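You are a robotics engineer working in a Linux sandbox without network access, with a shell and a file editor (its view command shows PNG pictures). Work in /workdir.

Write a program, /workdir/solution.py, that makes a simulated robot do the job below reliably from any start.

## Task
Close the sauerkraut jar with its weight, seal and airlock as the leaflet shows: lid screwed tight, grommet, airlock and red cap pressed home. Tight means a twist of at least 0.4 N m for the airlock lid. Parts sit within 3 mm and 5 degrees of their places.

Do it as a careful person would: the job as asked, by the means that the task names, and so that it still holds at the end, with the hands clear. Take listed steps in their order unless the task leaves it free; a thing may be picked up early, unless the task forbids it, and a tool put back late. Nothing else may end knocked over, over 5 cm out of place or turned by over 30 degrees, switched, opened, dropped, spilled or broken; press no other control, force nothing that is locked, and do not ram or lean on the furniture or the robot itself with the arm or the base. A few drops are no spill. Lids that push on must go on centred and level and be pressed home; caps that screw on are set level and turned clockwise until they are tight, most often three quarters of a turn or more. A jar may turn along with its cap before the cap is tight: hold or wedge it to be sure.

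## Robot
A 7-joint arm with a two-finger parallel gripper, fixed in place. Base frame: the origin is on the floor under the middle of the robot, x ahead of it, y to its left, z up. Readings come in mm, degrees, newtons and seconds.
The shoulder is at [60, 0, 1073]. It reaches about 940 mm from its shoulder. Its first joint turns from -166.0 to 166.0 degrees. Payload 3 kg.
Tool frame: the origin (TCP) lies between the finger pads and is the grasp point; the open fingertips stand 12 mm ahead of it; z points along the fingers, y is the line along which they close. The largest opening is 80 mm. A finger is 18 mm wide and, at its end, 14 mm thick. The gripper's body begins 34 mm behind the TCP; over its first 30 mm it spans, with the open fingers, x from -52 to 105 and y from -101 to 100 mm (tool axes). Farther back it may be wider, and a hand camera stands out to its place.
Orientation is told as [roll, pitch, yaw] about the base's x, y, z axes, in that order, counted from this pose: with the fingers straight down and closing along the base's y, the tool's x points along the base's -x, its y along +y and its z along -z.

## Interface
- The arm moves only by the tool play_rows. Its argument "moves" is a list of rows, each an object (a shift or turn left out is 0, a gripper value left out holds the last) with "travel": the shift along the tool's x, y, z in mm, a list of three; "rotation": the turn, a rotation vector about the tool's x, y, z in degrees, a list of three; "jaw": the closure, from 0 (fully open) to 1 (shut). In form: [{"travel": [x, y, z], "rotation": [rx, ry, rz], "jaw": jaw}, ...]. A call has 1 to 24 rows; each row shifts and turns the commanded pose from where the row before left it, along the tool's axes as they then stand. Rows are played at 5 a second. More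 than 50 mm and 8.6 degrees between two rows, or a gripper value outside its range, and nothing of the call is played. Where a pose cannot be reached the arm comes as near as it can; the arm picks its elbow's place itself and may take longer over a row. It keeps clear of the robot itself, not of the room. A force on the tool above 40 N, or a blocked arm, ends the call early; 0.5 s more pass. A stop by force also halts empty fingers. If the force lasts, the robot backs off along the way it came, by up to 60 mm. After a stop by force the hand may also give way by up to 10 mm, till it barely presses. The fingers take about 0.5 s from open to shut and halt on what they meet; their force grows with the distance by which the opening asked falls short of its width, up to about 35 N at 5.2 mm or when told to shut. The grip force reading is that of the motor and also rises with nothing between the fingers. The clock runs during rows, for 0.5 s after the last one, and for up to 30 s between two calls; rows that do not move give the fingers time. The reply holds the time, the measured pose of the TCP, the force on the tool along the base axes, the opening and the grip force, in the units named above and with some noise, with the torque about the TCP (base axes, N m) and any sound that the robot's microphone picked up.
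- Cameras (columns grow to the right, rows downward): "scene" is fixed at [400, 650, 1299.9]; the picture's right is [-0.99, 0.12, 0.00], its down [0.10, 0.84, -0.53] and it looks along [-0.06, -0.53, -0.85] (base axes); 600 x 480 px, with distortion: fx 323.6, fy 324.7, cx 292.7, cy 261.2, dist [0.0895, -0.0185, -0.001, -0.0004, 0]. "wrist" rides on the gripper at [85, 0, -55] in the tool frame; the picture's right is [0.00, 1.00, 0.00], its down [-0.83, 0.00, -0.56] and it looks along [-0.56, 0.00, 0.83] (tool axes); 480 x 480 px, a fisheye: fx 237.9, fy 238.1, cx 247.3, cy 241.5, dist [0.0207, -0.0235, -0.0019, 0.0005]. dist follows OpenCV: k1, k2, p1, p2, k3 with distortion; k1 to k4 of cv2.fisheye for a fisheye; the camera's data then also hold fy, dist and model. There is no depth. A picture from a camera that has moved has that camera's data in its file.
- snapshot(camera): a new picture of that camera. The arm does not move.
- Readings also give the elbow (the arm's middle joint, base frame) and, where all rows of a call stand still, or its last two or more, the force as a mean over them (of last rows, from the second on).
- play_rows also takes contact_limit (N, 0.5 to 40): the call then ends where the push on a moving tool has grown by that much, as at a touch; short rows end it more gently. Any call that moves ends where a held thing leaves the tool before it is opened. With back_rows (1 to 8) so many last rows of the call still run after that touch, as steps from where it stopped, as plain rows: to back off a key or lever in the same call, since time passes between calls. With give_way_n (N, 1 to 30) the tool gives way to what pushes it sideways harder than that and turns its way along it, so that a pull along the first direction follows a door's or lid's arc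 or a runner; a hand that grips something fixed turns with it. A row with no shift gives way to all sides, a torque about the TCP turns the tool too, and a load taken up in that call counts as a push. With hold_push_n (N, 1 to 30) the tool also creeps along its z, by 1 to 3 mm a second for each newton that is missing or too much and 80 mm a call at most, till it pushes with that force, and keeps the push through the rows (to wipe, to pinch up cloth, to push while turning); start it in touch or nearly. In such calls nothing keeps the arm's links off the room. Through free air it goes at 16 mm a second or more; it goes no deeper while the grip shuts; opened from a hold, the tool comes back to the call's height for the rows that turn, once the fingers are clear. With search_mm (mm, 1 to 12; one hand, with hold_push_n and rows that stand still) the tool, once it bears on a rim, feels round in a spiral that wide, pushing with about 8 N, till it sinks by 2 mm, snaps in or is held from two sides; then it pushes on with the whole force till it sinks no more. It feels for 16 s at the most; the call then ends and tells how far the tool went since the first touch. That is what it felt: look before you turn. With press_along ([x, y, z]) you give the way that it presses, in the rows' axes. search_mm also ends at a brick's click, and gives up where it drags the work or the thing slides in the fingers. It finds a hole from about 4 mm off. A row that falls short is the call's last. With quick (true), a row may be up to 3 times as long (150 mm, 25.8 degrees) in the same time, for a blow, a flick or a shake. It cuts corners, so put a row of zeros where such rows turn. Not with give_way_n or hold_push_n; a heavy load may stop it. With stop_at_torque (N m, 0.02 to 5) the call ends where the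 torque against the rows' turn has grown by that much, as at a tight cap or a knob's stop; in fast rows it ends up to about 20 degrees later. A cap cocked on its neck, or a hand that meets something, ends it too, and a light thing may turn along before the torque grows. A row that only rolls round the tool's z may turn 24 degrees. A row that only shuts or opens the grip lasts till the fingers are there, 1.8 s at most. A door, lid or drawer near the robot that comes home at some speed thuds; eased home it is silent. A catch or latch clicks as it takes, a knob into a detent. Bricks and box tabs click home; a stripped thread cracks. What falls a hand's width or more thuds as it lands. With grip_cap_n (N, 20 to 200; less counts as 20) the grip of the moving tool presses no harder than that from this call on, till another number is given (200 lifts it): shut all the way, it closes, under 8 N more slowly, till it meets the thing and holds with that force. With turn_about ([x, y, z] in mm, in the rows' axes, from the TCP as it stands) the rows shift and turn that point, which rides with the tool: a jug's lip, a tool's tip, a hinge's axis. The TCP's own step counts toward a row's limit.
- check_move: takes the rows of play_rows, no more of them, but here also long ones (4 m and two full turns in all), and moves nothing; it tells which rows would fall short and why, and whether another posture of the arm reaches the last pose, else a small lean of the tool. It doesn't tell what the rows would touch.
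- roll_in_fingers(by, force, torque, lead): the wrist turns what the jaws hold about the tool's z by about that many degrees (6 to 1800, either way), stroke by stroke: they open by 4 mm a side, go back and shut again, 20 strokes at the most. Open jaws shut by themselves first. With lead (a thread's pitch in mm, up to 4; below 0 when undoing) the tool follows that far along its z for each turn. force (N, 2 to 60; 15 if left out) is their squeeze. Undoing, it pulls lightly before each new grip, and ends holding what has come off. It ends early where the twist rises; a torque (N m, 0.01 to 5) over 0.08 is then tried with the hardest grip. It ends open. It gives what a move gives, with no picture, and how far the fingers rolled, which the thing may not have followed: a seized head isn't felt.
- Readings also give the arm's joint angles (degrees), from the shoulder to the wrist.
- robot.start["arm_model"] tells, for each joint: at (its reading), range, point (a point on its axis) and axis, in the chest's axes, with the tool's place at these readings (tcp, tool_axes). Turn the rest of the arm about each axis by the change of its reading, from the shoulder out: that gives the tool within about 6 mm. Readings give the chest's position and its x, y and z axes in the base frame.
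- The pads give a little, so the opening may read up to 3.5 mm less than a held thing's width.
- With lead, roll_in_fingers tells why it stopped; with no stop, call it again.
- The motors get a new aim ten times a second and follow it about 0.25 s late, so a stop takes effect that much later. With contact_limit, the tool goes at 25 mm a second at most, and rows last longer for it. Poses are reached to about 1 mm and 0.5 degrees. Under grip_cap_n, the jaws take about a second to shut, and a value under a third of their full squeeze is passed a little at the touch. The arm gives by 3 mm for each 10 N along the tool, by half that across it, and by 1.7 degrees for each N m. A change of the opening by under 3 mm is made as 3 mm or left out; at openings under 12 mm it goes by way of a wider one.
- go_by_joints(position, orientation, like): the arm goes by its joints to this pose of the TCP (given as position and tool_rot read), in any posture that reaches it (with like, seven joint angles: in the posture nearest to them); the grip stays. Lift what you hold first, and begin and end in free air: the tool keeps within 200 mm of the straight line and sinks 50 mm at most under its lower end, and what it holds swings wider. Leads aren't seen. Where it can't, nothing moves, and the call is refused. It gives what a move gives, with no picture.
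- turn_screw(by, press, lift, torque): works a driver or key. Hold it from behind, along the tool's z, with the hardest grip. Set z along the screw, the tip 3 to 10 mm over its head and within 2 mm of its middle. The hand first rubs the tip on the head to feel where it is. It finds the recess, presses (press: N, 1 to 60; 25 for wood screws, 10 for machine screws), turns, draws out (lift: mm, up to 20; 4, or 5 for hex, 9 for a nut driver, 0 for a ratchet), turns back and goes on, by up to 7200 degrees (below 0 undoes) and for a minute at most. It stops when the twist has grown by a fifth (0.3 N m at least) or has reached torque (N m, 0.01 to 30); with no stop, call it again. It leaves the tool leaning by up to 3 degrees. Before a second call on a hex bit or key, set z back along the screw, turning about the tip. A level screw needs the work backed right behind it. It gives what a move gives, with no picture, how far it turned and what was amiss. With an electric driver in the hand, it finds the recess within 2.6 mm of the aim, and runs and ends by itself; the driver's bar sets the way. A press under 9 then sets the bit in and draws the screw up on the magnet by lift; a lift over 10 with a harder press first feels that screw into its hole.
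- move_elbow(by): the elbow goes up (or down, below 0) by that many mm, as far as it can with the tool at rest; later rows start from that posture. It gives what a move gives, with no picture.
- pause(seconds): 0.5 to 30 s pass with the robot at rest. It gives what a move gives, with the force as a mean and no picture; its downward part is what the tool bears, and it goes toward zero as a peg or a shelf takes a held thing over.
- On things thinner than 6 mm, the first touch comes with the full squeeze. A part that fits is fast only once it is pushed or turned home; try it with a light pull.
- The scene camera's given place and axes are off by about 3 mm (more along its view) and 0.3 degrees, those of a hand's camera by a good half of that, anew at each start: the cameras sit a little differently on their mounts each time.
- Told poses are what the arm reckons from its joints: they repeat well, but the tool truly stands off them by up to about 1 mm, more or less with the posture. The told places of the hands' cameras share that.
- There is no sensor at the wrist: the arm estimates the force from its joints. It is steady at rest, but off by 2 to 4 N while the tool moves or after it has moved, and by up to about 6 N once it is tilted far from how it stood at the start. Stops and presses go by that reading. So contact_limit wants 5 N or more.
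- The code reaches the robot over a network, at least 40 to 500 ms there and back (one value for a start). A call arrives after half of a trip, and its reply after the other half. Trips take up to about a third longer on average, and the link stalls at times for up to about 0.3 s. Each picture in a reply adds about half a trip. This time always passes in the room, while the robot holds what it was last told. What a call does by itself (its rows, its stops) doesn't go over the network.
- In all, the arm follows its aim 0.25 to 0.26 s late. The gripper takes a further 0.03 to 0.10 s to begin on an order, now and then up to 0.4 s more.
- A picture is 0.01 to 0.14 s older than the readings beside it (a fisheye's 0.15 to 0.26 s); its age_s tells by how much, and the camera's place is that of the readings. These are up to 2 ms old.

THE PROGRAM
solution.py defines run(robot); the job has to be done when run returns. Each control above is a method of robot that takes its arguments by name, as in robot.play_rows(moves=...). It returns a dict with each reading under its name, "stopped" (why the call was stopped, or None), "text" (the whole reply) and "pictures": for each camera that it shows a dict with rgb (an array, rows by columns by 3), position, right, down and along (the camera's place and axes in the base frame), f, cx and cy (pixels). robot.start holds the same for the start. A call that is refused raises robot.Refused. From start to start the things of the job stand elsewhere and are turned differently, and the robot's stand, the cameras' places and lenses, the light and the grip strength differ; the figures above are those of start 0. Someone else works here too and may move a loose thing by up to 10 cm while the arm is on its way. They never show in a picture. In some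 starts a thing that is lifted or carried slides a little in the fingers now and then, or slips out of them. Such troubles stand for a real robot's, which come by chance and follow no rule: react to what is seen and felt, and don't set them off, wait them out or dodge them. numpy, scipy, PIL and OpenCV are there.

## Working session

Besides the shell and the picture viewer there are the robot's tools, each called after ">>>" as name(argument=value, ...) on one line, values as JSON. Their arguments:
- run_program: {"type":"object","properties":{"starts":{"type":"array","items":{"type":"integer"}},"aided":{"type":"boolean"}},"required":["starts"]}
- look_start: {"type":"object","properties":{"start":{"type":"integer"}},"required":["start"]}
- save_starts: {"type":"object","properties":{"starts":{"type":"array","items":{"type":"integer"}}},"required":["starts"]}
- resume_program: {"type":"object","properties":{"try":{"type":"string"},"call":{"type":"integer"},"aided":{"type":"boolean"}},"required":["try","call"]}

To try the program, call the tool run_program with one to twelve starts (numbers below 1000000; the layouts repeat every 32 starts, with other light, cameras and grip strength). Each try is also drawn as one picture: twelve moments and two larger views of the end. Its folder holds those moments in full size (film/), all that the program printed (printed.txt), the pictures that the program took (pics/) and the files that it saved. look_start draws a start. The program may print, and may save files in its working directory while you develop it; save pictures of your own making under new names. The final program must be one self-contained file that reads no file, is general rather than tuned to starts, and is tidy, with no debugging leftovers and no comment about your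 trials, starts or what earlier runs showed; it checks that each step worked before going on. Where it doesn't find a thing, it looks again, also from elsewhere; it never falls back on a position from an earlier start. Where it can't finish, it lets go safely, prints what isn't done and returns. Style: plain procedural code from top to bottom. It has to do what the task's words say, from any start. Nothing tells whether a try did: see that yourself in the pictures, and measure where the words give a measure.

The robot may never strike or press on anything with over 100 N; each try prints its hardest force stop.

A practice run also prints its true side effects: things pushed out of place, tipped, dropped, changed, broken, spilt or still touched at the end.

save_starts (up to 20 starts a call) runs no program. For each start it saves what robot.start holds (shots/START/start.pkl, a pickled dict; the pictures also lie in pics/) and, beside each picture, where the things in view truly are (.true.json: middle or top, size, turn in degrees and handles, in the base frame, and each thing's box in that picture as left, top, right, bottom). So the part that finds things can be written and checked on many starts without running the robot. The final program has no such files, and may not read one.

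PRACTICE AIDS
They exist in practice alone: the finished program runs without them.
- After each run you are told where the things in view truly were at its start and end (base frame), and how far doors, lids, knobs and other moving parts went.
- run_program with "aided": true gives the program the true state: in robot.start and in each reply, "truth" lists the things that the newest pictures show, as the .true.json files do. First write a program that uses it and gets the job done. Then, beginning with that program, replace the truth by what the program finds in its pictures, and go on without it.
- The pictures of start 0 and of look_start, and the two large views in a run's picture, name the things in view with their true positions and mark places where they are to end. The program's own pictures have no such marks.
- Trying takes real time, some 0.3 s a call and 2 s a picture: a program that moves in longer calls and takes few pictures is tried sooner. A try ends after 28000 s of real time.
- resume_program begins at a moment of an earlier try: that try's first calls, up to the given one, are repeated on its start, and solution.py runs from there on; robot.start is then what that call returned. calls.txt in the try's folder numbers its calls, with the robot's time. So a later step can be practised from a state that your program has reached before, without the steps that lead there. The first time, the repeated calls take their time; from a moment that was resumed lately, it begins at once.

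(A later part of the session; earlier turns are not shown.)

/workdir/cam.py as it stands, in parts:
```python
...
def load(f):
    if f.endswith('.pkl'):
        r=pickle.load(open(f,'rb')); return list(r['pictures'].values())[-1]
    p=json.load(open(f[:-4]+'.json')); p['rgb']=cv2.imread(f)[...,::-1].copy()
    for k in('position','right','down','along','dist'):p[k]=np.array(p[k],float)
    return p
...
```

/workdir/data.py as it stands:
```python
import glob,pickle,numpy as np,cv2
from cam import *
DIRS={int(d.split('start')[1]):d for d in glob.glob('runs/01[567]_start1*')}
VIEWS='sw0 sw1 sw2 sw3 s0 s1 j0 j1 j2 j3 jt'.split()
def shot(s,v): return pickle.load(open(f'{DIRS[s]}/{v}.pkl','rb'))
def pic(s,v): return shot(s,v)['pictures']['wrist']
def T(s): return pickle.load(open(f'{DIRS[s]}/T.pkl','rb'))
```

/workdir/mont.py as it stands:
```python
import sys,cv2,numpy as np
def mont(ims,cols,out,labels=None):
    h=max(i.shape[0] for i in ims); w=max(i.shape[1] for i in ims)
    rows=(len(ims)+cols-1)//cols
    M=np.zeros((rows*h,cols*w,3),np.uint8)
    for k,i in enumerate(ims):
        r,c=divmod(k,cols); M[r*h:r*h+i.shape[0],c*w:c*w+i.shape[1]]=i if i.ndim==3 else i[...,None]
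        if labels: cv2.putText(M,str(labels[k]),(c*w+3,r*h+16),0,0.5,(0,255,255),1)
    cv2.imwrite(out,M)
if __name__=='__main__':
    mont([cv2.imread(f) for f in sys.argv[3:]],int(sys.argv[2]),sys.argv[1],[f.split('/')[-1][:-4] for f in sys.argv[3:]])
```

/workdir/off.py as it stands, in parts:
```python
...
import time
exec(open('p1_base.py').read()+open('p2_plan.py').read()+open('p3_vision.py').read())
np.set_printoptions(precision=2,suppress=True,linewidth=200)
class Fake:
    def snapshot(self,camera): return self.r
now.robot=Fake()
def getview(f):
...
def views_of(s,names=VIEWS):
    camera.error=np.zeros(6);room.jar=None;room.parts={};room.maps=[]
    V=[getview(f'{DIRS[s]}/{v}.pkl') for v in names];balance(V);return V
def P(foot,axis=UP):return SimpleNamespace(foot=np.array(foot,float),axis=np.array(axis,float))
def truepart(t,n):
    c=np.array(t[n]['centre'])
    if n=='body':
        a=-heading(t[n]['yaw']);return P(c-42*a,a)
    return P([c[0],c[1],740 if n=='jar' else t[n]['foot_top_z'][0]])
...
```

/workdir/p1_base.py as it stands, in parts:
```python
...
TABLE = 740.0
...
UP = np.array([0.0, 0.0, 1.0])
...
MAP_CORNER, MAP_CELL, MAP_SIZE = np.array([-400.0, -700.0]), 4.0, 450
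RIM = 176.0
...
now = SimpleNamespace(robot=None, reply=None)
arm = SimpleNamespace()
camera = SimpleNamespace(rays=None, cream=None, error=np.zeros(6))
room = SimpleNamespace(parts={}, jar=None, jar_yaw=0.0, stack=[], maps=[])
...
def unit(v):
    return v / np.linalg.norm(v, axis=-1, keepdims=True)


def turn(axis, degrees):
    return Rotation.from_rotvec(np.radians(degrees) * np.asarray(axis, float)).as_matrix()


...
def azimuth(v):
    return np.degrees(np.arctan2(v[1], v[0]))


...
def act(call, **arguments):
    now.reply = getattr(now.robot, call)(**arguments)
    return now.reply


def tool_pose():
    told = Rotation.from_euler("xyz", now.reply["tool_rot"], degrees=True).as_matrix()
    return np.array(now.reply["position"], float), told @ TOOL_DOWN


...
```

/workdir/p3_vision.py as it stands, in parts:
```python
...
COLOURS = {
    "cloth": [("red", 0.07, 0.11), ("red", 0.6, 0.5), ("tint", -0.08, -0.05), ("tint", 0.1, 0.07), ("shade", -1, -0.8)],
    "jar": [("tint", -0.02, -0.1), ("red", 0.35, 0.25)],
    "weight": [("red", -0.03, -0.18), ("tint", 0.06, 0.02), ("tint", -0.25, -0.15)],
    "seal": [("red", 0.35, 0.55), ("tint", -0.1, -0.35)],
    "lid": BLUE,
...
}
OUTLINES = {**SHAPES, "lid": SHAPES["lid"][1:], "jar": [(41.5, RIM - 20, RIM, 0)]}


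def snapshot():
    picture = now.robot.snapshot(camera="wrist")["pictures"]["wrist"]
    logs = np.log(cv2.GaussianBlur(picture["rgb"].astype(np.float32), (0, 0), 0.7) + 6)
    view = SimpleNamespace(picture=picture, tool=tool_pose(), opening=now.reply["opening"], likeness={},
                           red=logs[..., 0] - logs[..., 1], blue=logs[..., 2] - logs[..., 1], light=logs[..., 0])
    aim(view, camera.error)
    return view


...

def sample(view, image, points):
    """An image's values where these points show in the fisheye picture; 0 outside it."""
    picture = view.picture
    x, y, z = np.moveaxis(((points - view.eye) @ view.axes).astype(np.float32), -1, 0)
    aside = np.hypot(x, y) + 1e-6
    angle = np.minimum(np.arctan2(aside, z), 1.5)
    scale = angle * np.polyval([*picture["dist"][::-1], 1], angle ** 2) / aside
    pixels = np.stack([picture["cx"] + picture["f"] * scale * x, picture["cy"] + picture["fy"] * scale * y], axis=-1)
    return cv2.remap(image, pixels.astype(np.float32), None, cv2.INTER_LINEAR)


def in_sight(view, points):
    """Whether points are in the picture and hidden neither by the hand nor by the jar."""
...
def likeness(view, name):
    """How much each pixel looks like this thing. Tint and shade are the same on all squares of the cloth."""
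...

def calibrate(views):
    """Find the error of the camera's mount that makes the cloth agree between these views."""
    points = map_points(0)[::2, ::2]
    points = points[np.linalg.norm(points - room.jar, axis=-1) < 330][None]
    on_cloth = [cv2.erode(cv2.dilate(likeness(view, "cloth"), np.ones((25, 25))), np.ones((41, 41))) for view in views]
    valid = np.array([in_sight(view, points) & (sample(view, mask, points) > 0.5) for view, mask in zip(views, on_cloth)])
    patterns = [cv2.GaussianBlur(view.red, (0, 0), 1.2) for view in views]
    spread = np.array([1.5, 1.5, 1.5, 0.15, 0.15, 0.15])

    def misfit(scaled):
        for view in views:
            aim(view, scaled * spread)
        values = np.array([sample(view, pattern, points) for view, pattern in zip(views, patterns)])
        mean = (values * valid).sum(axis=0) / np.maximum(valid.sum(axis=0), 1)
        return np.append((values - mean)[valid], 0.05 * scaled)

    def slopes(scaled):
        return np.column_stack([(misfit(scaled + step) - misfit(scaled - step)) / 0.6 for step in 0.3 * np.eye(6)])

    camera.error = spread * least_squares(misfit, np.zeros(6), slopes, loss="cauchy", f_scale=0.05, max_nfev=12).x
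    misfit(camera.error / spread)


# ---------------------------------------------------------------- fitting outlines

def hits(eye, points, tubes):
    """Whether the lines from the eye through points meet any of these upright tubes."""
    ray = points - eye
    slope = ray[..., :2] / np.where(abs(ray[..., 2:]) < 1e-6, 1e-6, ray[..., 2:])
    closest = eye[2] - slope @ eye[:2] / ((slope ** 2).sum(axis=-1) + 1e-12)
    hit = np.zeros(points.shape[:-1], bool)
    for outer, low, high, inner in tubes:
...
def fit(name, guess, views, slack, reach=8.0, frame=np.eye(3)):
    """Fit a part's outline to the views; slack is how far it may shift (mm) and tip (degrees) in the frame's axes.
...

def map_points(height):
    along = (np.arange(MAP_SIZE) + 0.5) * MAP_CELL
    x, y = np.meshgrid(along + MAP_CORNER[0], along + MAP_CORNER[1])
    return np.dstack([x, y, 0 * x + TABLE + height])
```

```bash
cd /workdir && python - <<'E'
s=open('p3_vision.py').read()
a=s.index('def calibrate');b=s.index('# ---------------------------------------------------------------- fitting')
s=s[:a]+'''def calibrate(views):
    """Find the error of the camera's mount that makes the cloth's pattern agree between these views."""
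    points = map_points(0)[::2, ::2]
    points = points[np.linalg.norm(points - room.jar, axis=-1) < 450][None]
    patterns, valid = [], []
    for view in views:
        red = np.clip(view.red - camera.cream[0], 0, 0.4)
        detail = blur(red, 1.2) - blur(red, 12)
        patterns.append(detail / np.sqrt(blur(detail ** 2, 12) + 1e-4))
        cloth = cv2.erode(cv2.dilate(likeness(view, "cloth"), np.ones((21, 21))), np.ones((31, 31)))
        steep = unit(points - view.eye)[..., 2] < -0.55
        valid.append(steep & in_sight(view, points) & (sample(view, cloth, points) > 0.5))
    valid, spread = np.array(valid), np.array([1.5, 1.5, 2, 0.15, 0.15, 0.15])

    def misfit(scaled):
        camera.error = scaled * spread
        for view in views:
            aim(view)
        values = np.array([sample(view, pattern, points) for view, pattern in zip(views, patterns)])
        return (values - (values * valid).sum(axis=0) / np.maximum(valid.sum(axis=0), 1))[valid]

    scaled = np.zeros(6)
    for _ in range(8):
        slopes = np.array([(misfit(scaled + step) - misfit(scaled - step)) / 0.6 for step in 0.3 * np.eye(6)])
        errors = misfit(scaled)
        weighted = slopes / (0.8 + 20 * errors ** 2)
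        scaled -= np.linalg.solve(weighted @ slopes.T + np.eye(6), weighted @ errors + scaled)
    misfit(scaled)


'''+s[b:]
a=s.index('def snapshot');b=s.index('def sample')
s=s[:a]+'''def blur(image, width):
    return cv2.GaussianBlur(image.astype(np.float32), (0, 0), width)


def snapshot():
    act("pause", seconds=0.5)
    picture = now.robot.snapshot(camera="wrist")["pictures"]["wrist"]
    red, green, blue = np.moveaxis(np.log(blur(picture["rgb"], 0.7) + 6), -1, 0)
    view = SimpleNamespace(picture=picture, tool=tool_pose(), opening=now.reply["opening"], likeness={},
                           red=red - green, blue=blue - green, light=red)
    aim(view)
    return view


def aim(view):
    """Set a view's place and axes from the tool's pose and the camera's mount."""
    told = np.array([view.picture[key] for key in ("right", "down", "along")]).T
    view.eye = view.tool[0] + view.tool[1] @ camera.mount + told @ camera.error[:3]
    view.axes = told @ Rotation.from_rotvec(camera.error[3:], degrees=True).as_matrix()


'''+s[b:]
open('p3_vision.py','w').write(s)
s=open('p1_base.py').read()
s=s.replace("rays=None, cream","mount=None, cream")
open('p1_base.py','w').write(s)
s=open('off.py').read()
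s=s.replace("now.robot=Fake()","    def pause(self,seconds): return now.reply\nnow.robot=Fake();camera.mount=np.array([85,0,-55.5])")
open('off.py','w').write(s)
E
cat > t7.py <<'E'
from off import *
A=[]
ims=[]
for s in (100,104,110,118,120,127):
    t,_=T(s);V=views_of(s);J=truepart(t,'jar');room.jar=J.foot;calibrate(V[6:10]);print(camera.error)
    for v in V[6:10]:
        red=v.red-camera.cream[0];tint=v.blue-camera.cream[1]+.1*red;shade=v.light+.42*red-camera.cream[2]
        az=azimuth(J.foot-v.eye);ang=np.radians(az+np.linspace(-180,180,450));r=np.linspace(32,50,60)
        pts=J.foot+np.dstack([r[:,None]*np.cos(ang),r[:,None]*np.sin(ang),0*r[:,None]*ang+176])
        g=lambda x,a,b:np.uint8(np.clip((sample(v,np.float32(x),pts)-a)/(b-a),0,1)*255)
        ims+=[sample(v,v.picture['rgb'],pts)[...,::-1],g(tint,-.15,.05),g(shade,-.8,.2),g(red,-.3,.4)]
mont(ims,4,'tmp/a.png')
E
python t7.py
```

```text
[ 0.25  0.06 -0.49 -0.11 -0.05  0.06]
[-1.3   0.34 -0.27 -0.    0.02 -0.04]
[-0.64 -0.61 -0.14 -0.09  0.03  0.04]
[ 1.03  0.62 -0.05 -0.16 -0.02 -0.09]
[-1.09 -2.06 -0.22 -0.15 -0.01 -0.02]
[ 1.04 -1.43 -0.45 -0.14 -0.06 -0.02]
```

View /workdir/tmp/a.png

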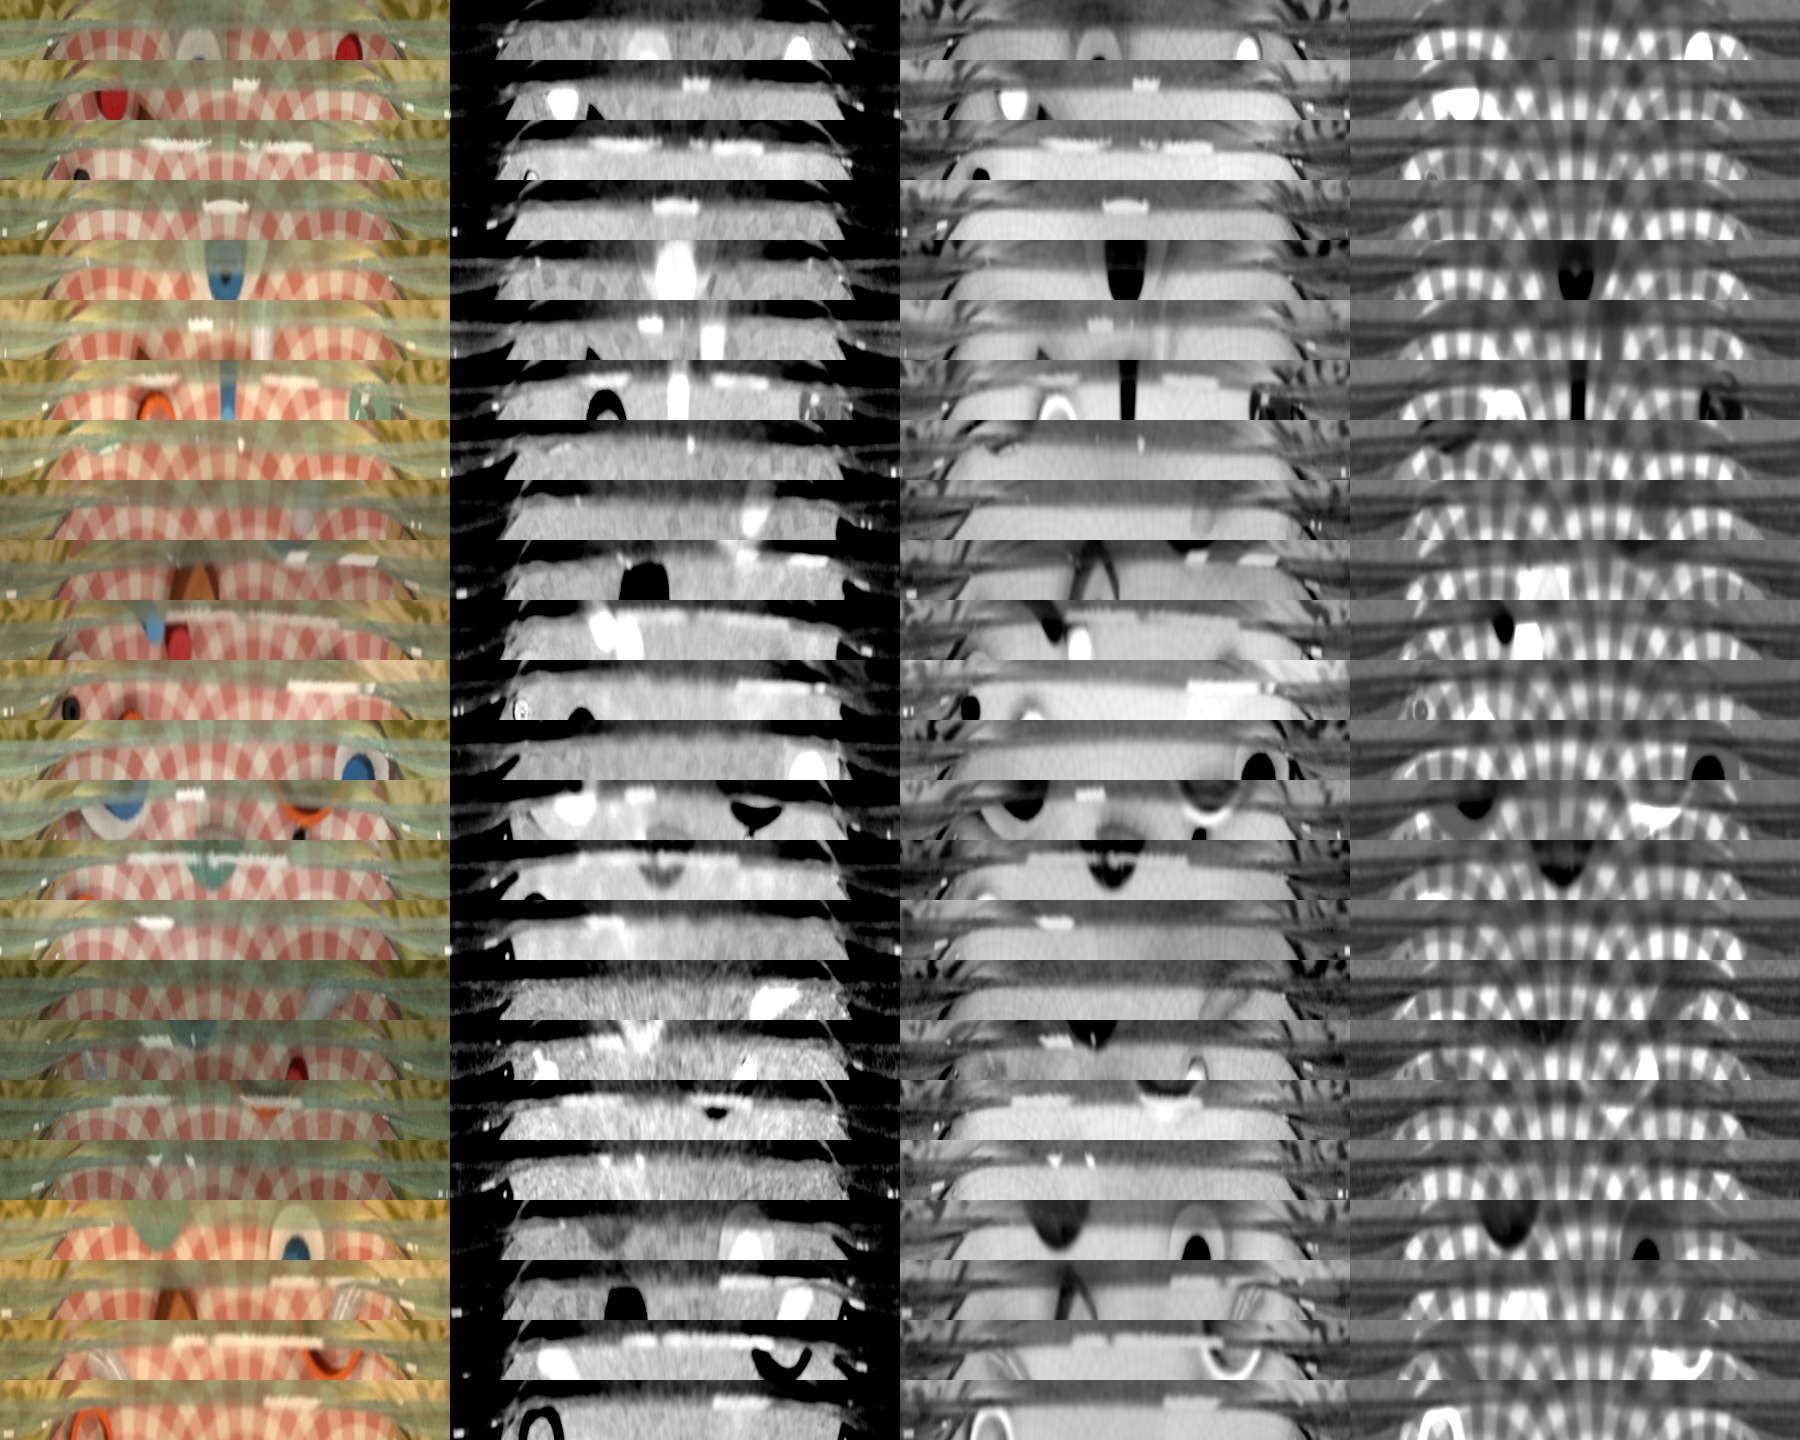

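```bash
cd /workdir && cat > cache.py <<'E'
from off import *
C={}
for s in range(100,132):
    t,_=T(s);V=views_of(s);room.jar=truepart(t,'jar').foot;calibrate(V[6:10]);C[s]=camera.error
pickle.dump(C,open('tmp/cal.pkl','wb'));print(np.std(list(C.values()),0),np.mean(list(C.values()),0))
E
python cache.py; cat >> off.py <<'E'
def setup(s,names=VIEWS):
    t,_=T(s);V=views_of(s,names);room.jar=truepart(t,'jar').foot;camera.error=pickle.load(open('tmp/cal.pkl','rb'))[s]
    for v in V:aim(v)
    return t,V
E
cat > t8.py <<'E'
from off import *
VAR={'red':[('red',.3,-.1)],'redshade':[('red',.25,0),('shade',.3,-.35)],'shade':[('shade',0.1,-.6)],'rs2':[('red',.4,-.1),('shade',.5,-.4)]}
R={};rng=np.random.default_rng(0)
for s in range(100,132):
    t,V=setup(s,VIEWS[6:10]);J=truepart(t,'jar');g=P(J.foot+[*(rng.normal(size=2)*3),0])
    for k,c in VAR.items():
      for lo in(1,12):
        COLOURS['jar']=c;OUTLINES['jar']=[(41,RIM-lo,RIM,0)]
        for v in V:v.likeness={}
        a=fit('jar',g,V,(9,9,.5,0,0,0),10);b=fit('jar',J,V,(9,9,.5,0,0,0),3)
        h=fit('jar',b,V[::2],(9,9,.5,0,0,0),2).foot-fit('jar',b,V[1::2],(9,9,.5,0,0,0),2).foot
        R.setdefault((k,lo),[]).append([*(b.foot-J.foot),np.linalg.norm(a.foot-b.foot),*h[:2],b.swell,b.score])
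for k,r in R.items():print(k,'mean',np.mean(r,0),'sd',np.std(r,0),'max',np.abs(r).max(0)[:6])
E
python t8.py
```

```text
[0.99 1.15 0.72 0.08 0.09 0.07] [ 0.58 -0.11 -0.05 -0.08  0.01  0.  ]
('red', 1) mean [ 0.06 -0.17 -0.18  0.03  0.03  0.37  0.17  0.33] sd [0.36 0.48 0.48 0.02 0.31 0.58 0.26 0.03] max [0.77 1.17 0.93 0.09 0.74 2.52]
('red', 12) mean [ 0.07 -0.19 -0.2   0.04 -0.01  0.45  0.2   0.32] sd [0.37 0.53 0.47 0.03 0.35 0.76 0.24 0.03] max [1.05 1.29 0.96 0.18 0.86 3.69]
('redshade', 1) mean [-0.   -0.23 -0.44  0.03  0.24 -0.31  0.24  0.38] sd [0.37 0.48 0.58 0.03 0.42 0.89 0.28 0.03] max [0.93 1.24 1.27 0.2  1.79 2.6 ]
('redshade', 12) mean [ 0.03 -0.26 -0.48  0.05  0.29 -0.38  0.25  0.37] sd [0.36 0.51 0.57 0.05 0.54 0.93 0.26 0.03] max [0.91 1.39 1.35 0.26 2.58 2.57]
('shade', 1) mean [ 0.05 -0.21 -0.23  0.04  0.33 -0.81  0.09  0.3 ] sd [0.4  0.58 0.39 0.04 0.63 1.47 0.24 0.04] max [1.25 1.58 0.81 0.2  1.82 2.96]
('shade', 12) mean [ 0.14 -0.22 -0.34  0.08  0.31 -0.73  0.15  0.31] sd [0.42 0.64 0.38 0.11 0.72 1.41 0.21 0.04] max [1.29 1.76 0.89 0.61 2.26 2.98]
('rs2', 1) mean [ 0.05 -0.22 -0.35  0.03  0.2  -0.    0.13  0.37] sd [0.35 0.48 0.51 0.03 0.37 0.69 0.27 0.03] max [0.97 1.23 1.02 0.17 1.27 2.02]
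('rs2', 12) mean [ 0.09 -0.23 -0.38  0.05  0.23 -0.06  0.16  0.35] sd [0.34 0.51 0.49 0.05 0.45 0.8  0.24 0.03] max [0.91 1.2  1.08 0.23 1.59 2.28]
```

```bash
cd /workdir && python - <<'E'
s=open('p3_vision.py').read()
s=s.replace('''    "jar": [("tint", -0.02, -0.1), ("red", 0.35, 0.25)],
''','''    "kraut": [("tint", -0.03, -0.12), ("red", 0.3, 0.2), ("red", -0.3, -0.2)],
    "jar": [("red", 0.3, -0.1)],
''').replace('"jar": [(41.5, RIM - 20, RIM, 0)]','"jar": [(41, RIM - 1, RIM, 0)]')
s=s[:s.index('def map_points')]+'''# ---------------------------------------------------------------- finding things

def map_points(height):
    along = (np.arange(MAP_SIZE, dtype=np.float32) + 0.5) * MAP_CELL
    x, y = np.meshgrid(along + MAP_CORNER[0], along + MAP_CORNER[1])
    return np.dstack([x, y, 0 * x + TABLE + height])


def disc(radius):
    return cv2.getStructuringElement(cv2.MORPH_ELLIPSE, (2 * round(radius / MAP_CELL) + 1,) * 2)


def largest(mask):
    _, labels, stats, _ = cv2.connectedComponentsWithStats(np.uint8(mask))
    return labels == 1 + np.argmax(np.append(stats[1:, cv2.CC_STAT_AREA], 0))


def bare_cloth(views):
    """The cells of the map in which any of the views shows the cloth."""
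    points, bare = map_points(0), np.zeros((MAP_SIZE, MAP_SIZE), bool)
    for view in views:
        steep = unit(points - view.eye)[..., 2] < -0.45
        cloth = steep & in_sight(view, points) & (sample(view, likeness(view, "cloth"), points) > 0.5)
        cloth = cv2.morphologyEx(np.uint8(cloth), cv2.MORPH_OPEN, np.ones((3, 3)))
        bare |= largest(cv2.morphologyEx(cloth, cv2.MORPH_CLOSE, disc(12)))
    return bare
'''
open('p3_vision.py','w').write(s)
E
cat > t9.py <<'E'
from off import *
ims=[]
for s in range(100,132):
    t,V=setup(s);t0=time.time();b=bare_cloth(V[:10]);dt=time.time()-t0
    im=cv2.cvtColor(np.uint8(b)*200,cv2.COLOR_GRAY2BGR);c=lambda p:tuple(((np.array(p[:2])-MAP_CORNER)/4).astype(int))
    for n,x in t.items():
        cv2.circle(im,c(x['centre']),2,(0,0,255),-1)
        if n=='leaflet':
            R=turn(UP,x['yaw']);cv2.polylines(im,[np.array([c(x['centre']+R@[a*210,b_*96,0]) for a,b_ in((1,1),(1,-1),(-1,-1),(-1,1))])],True,(0,255,0))
    cv2.circle(im,c([0,0]),4,(255,0,0),-1)
    ims.append(cv2.resize(im[:,70:430],None,fx=.66,fy=.66,interpolation=cv2.INTER_AREA))
print(dt);mont(ims,8,'tmp/a.png',list(range(100,132)))
E
python t9.py
```

```text
1.2347445487976074
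```

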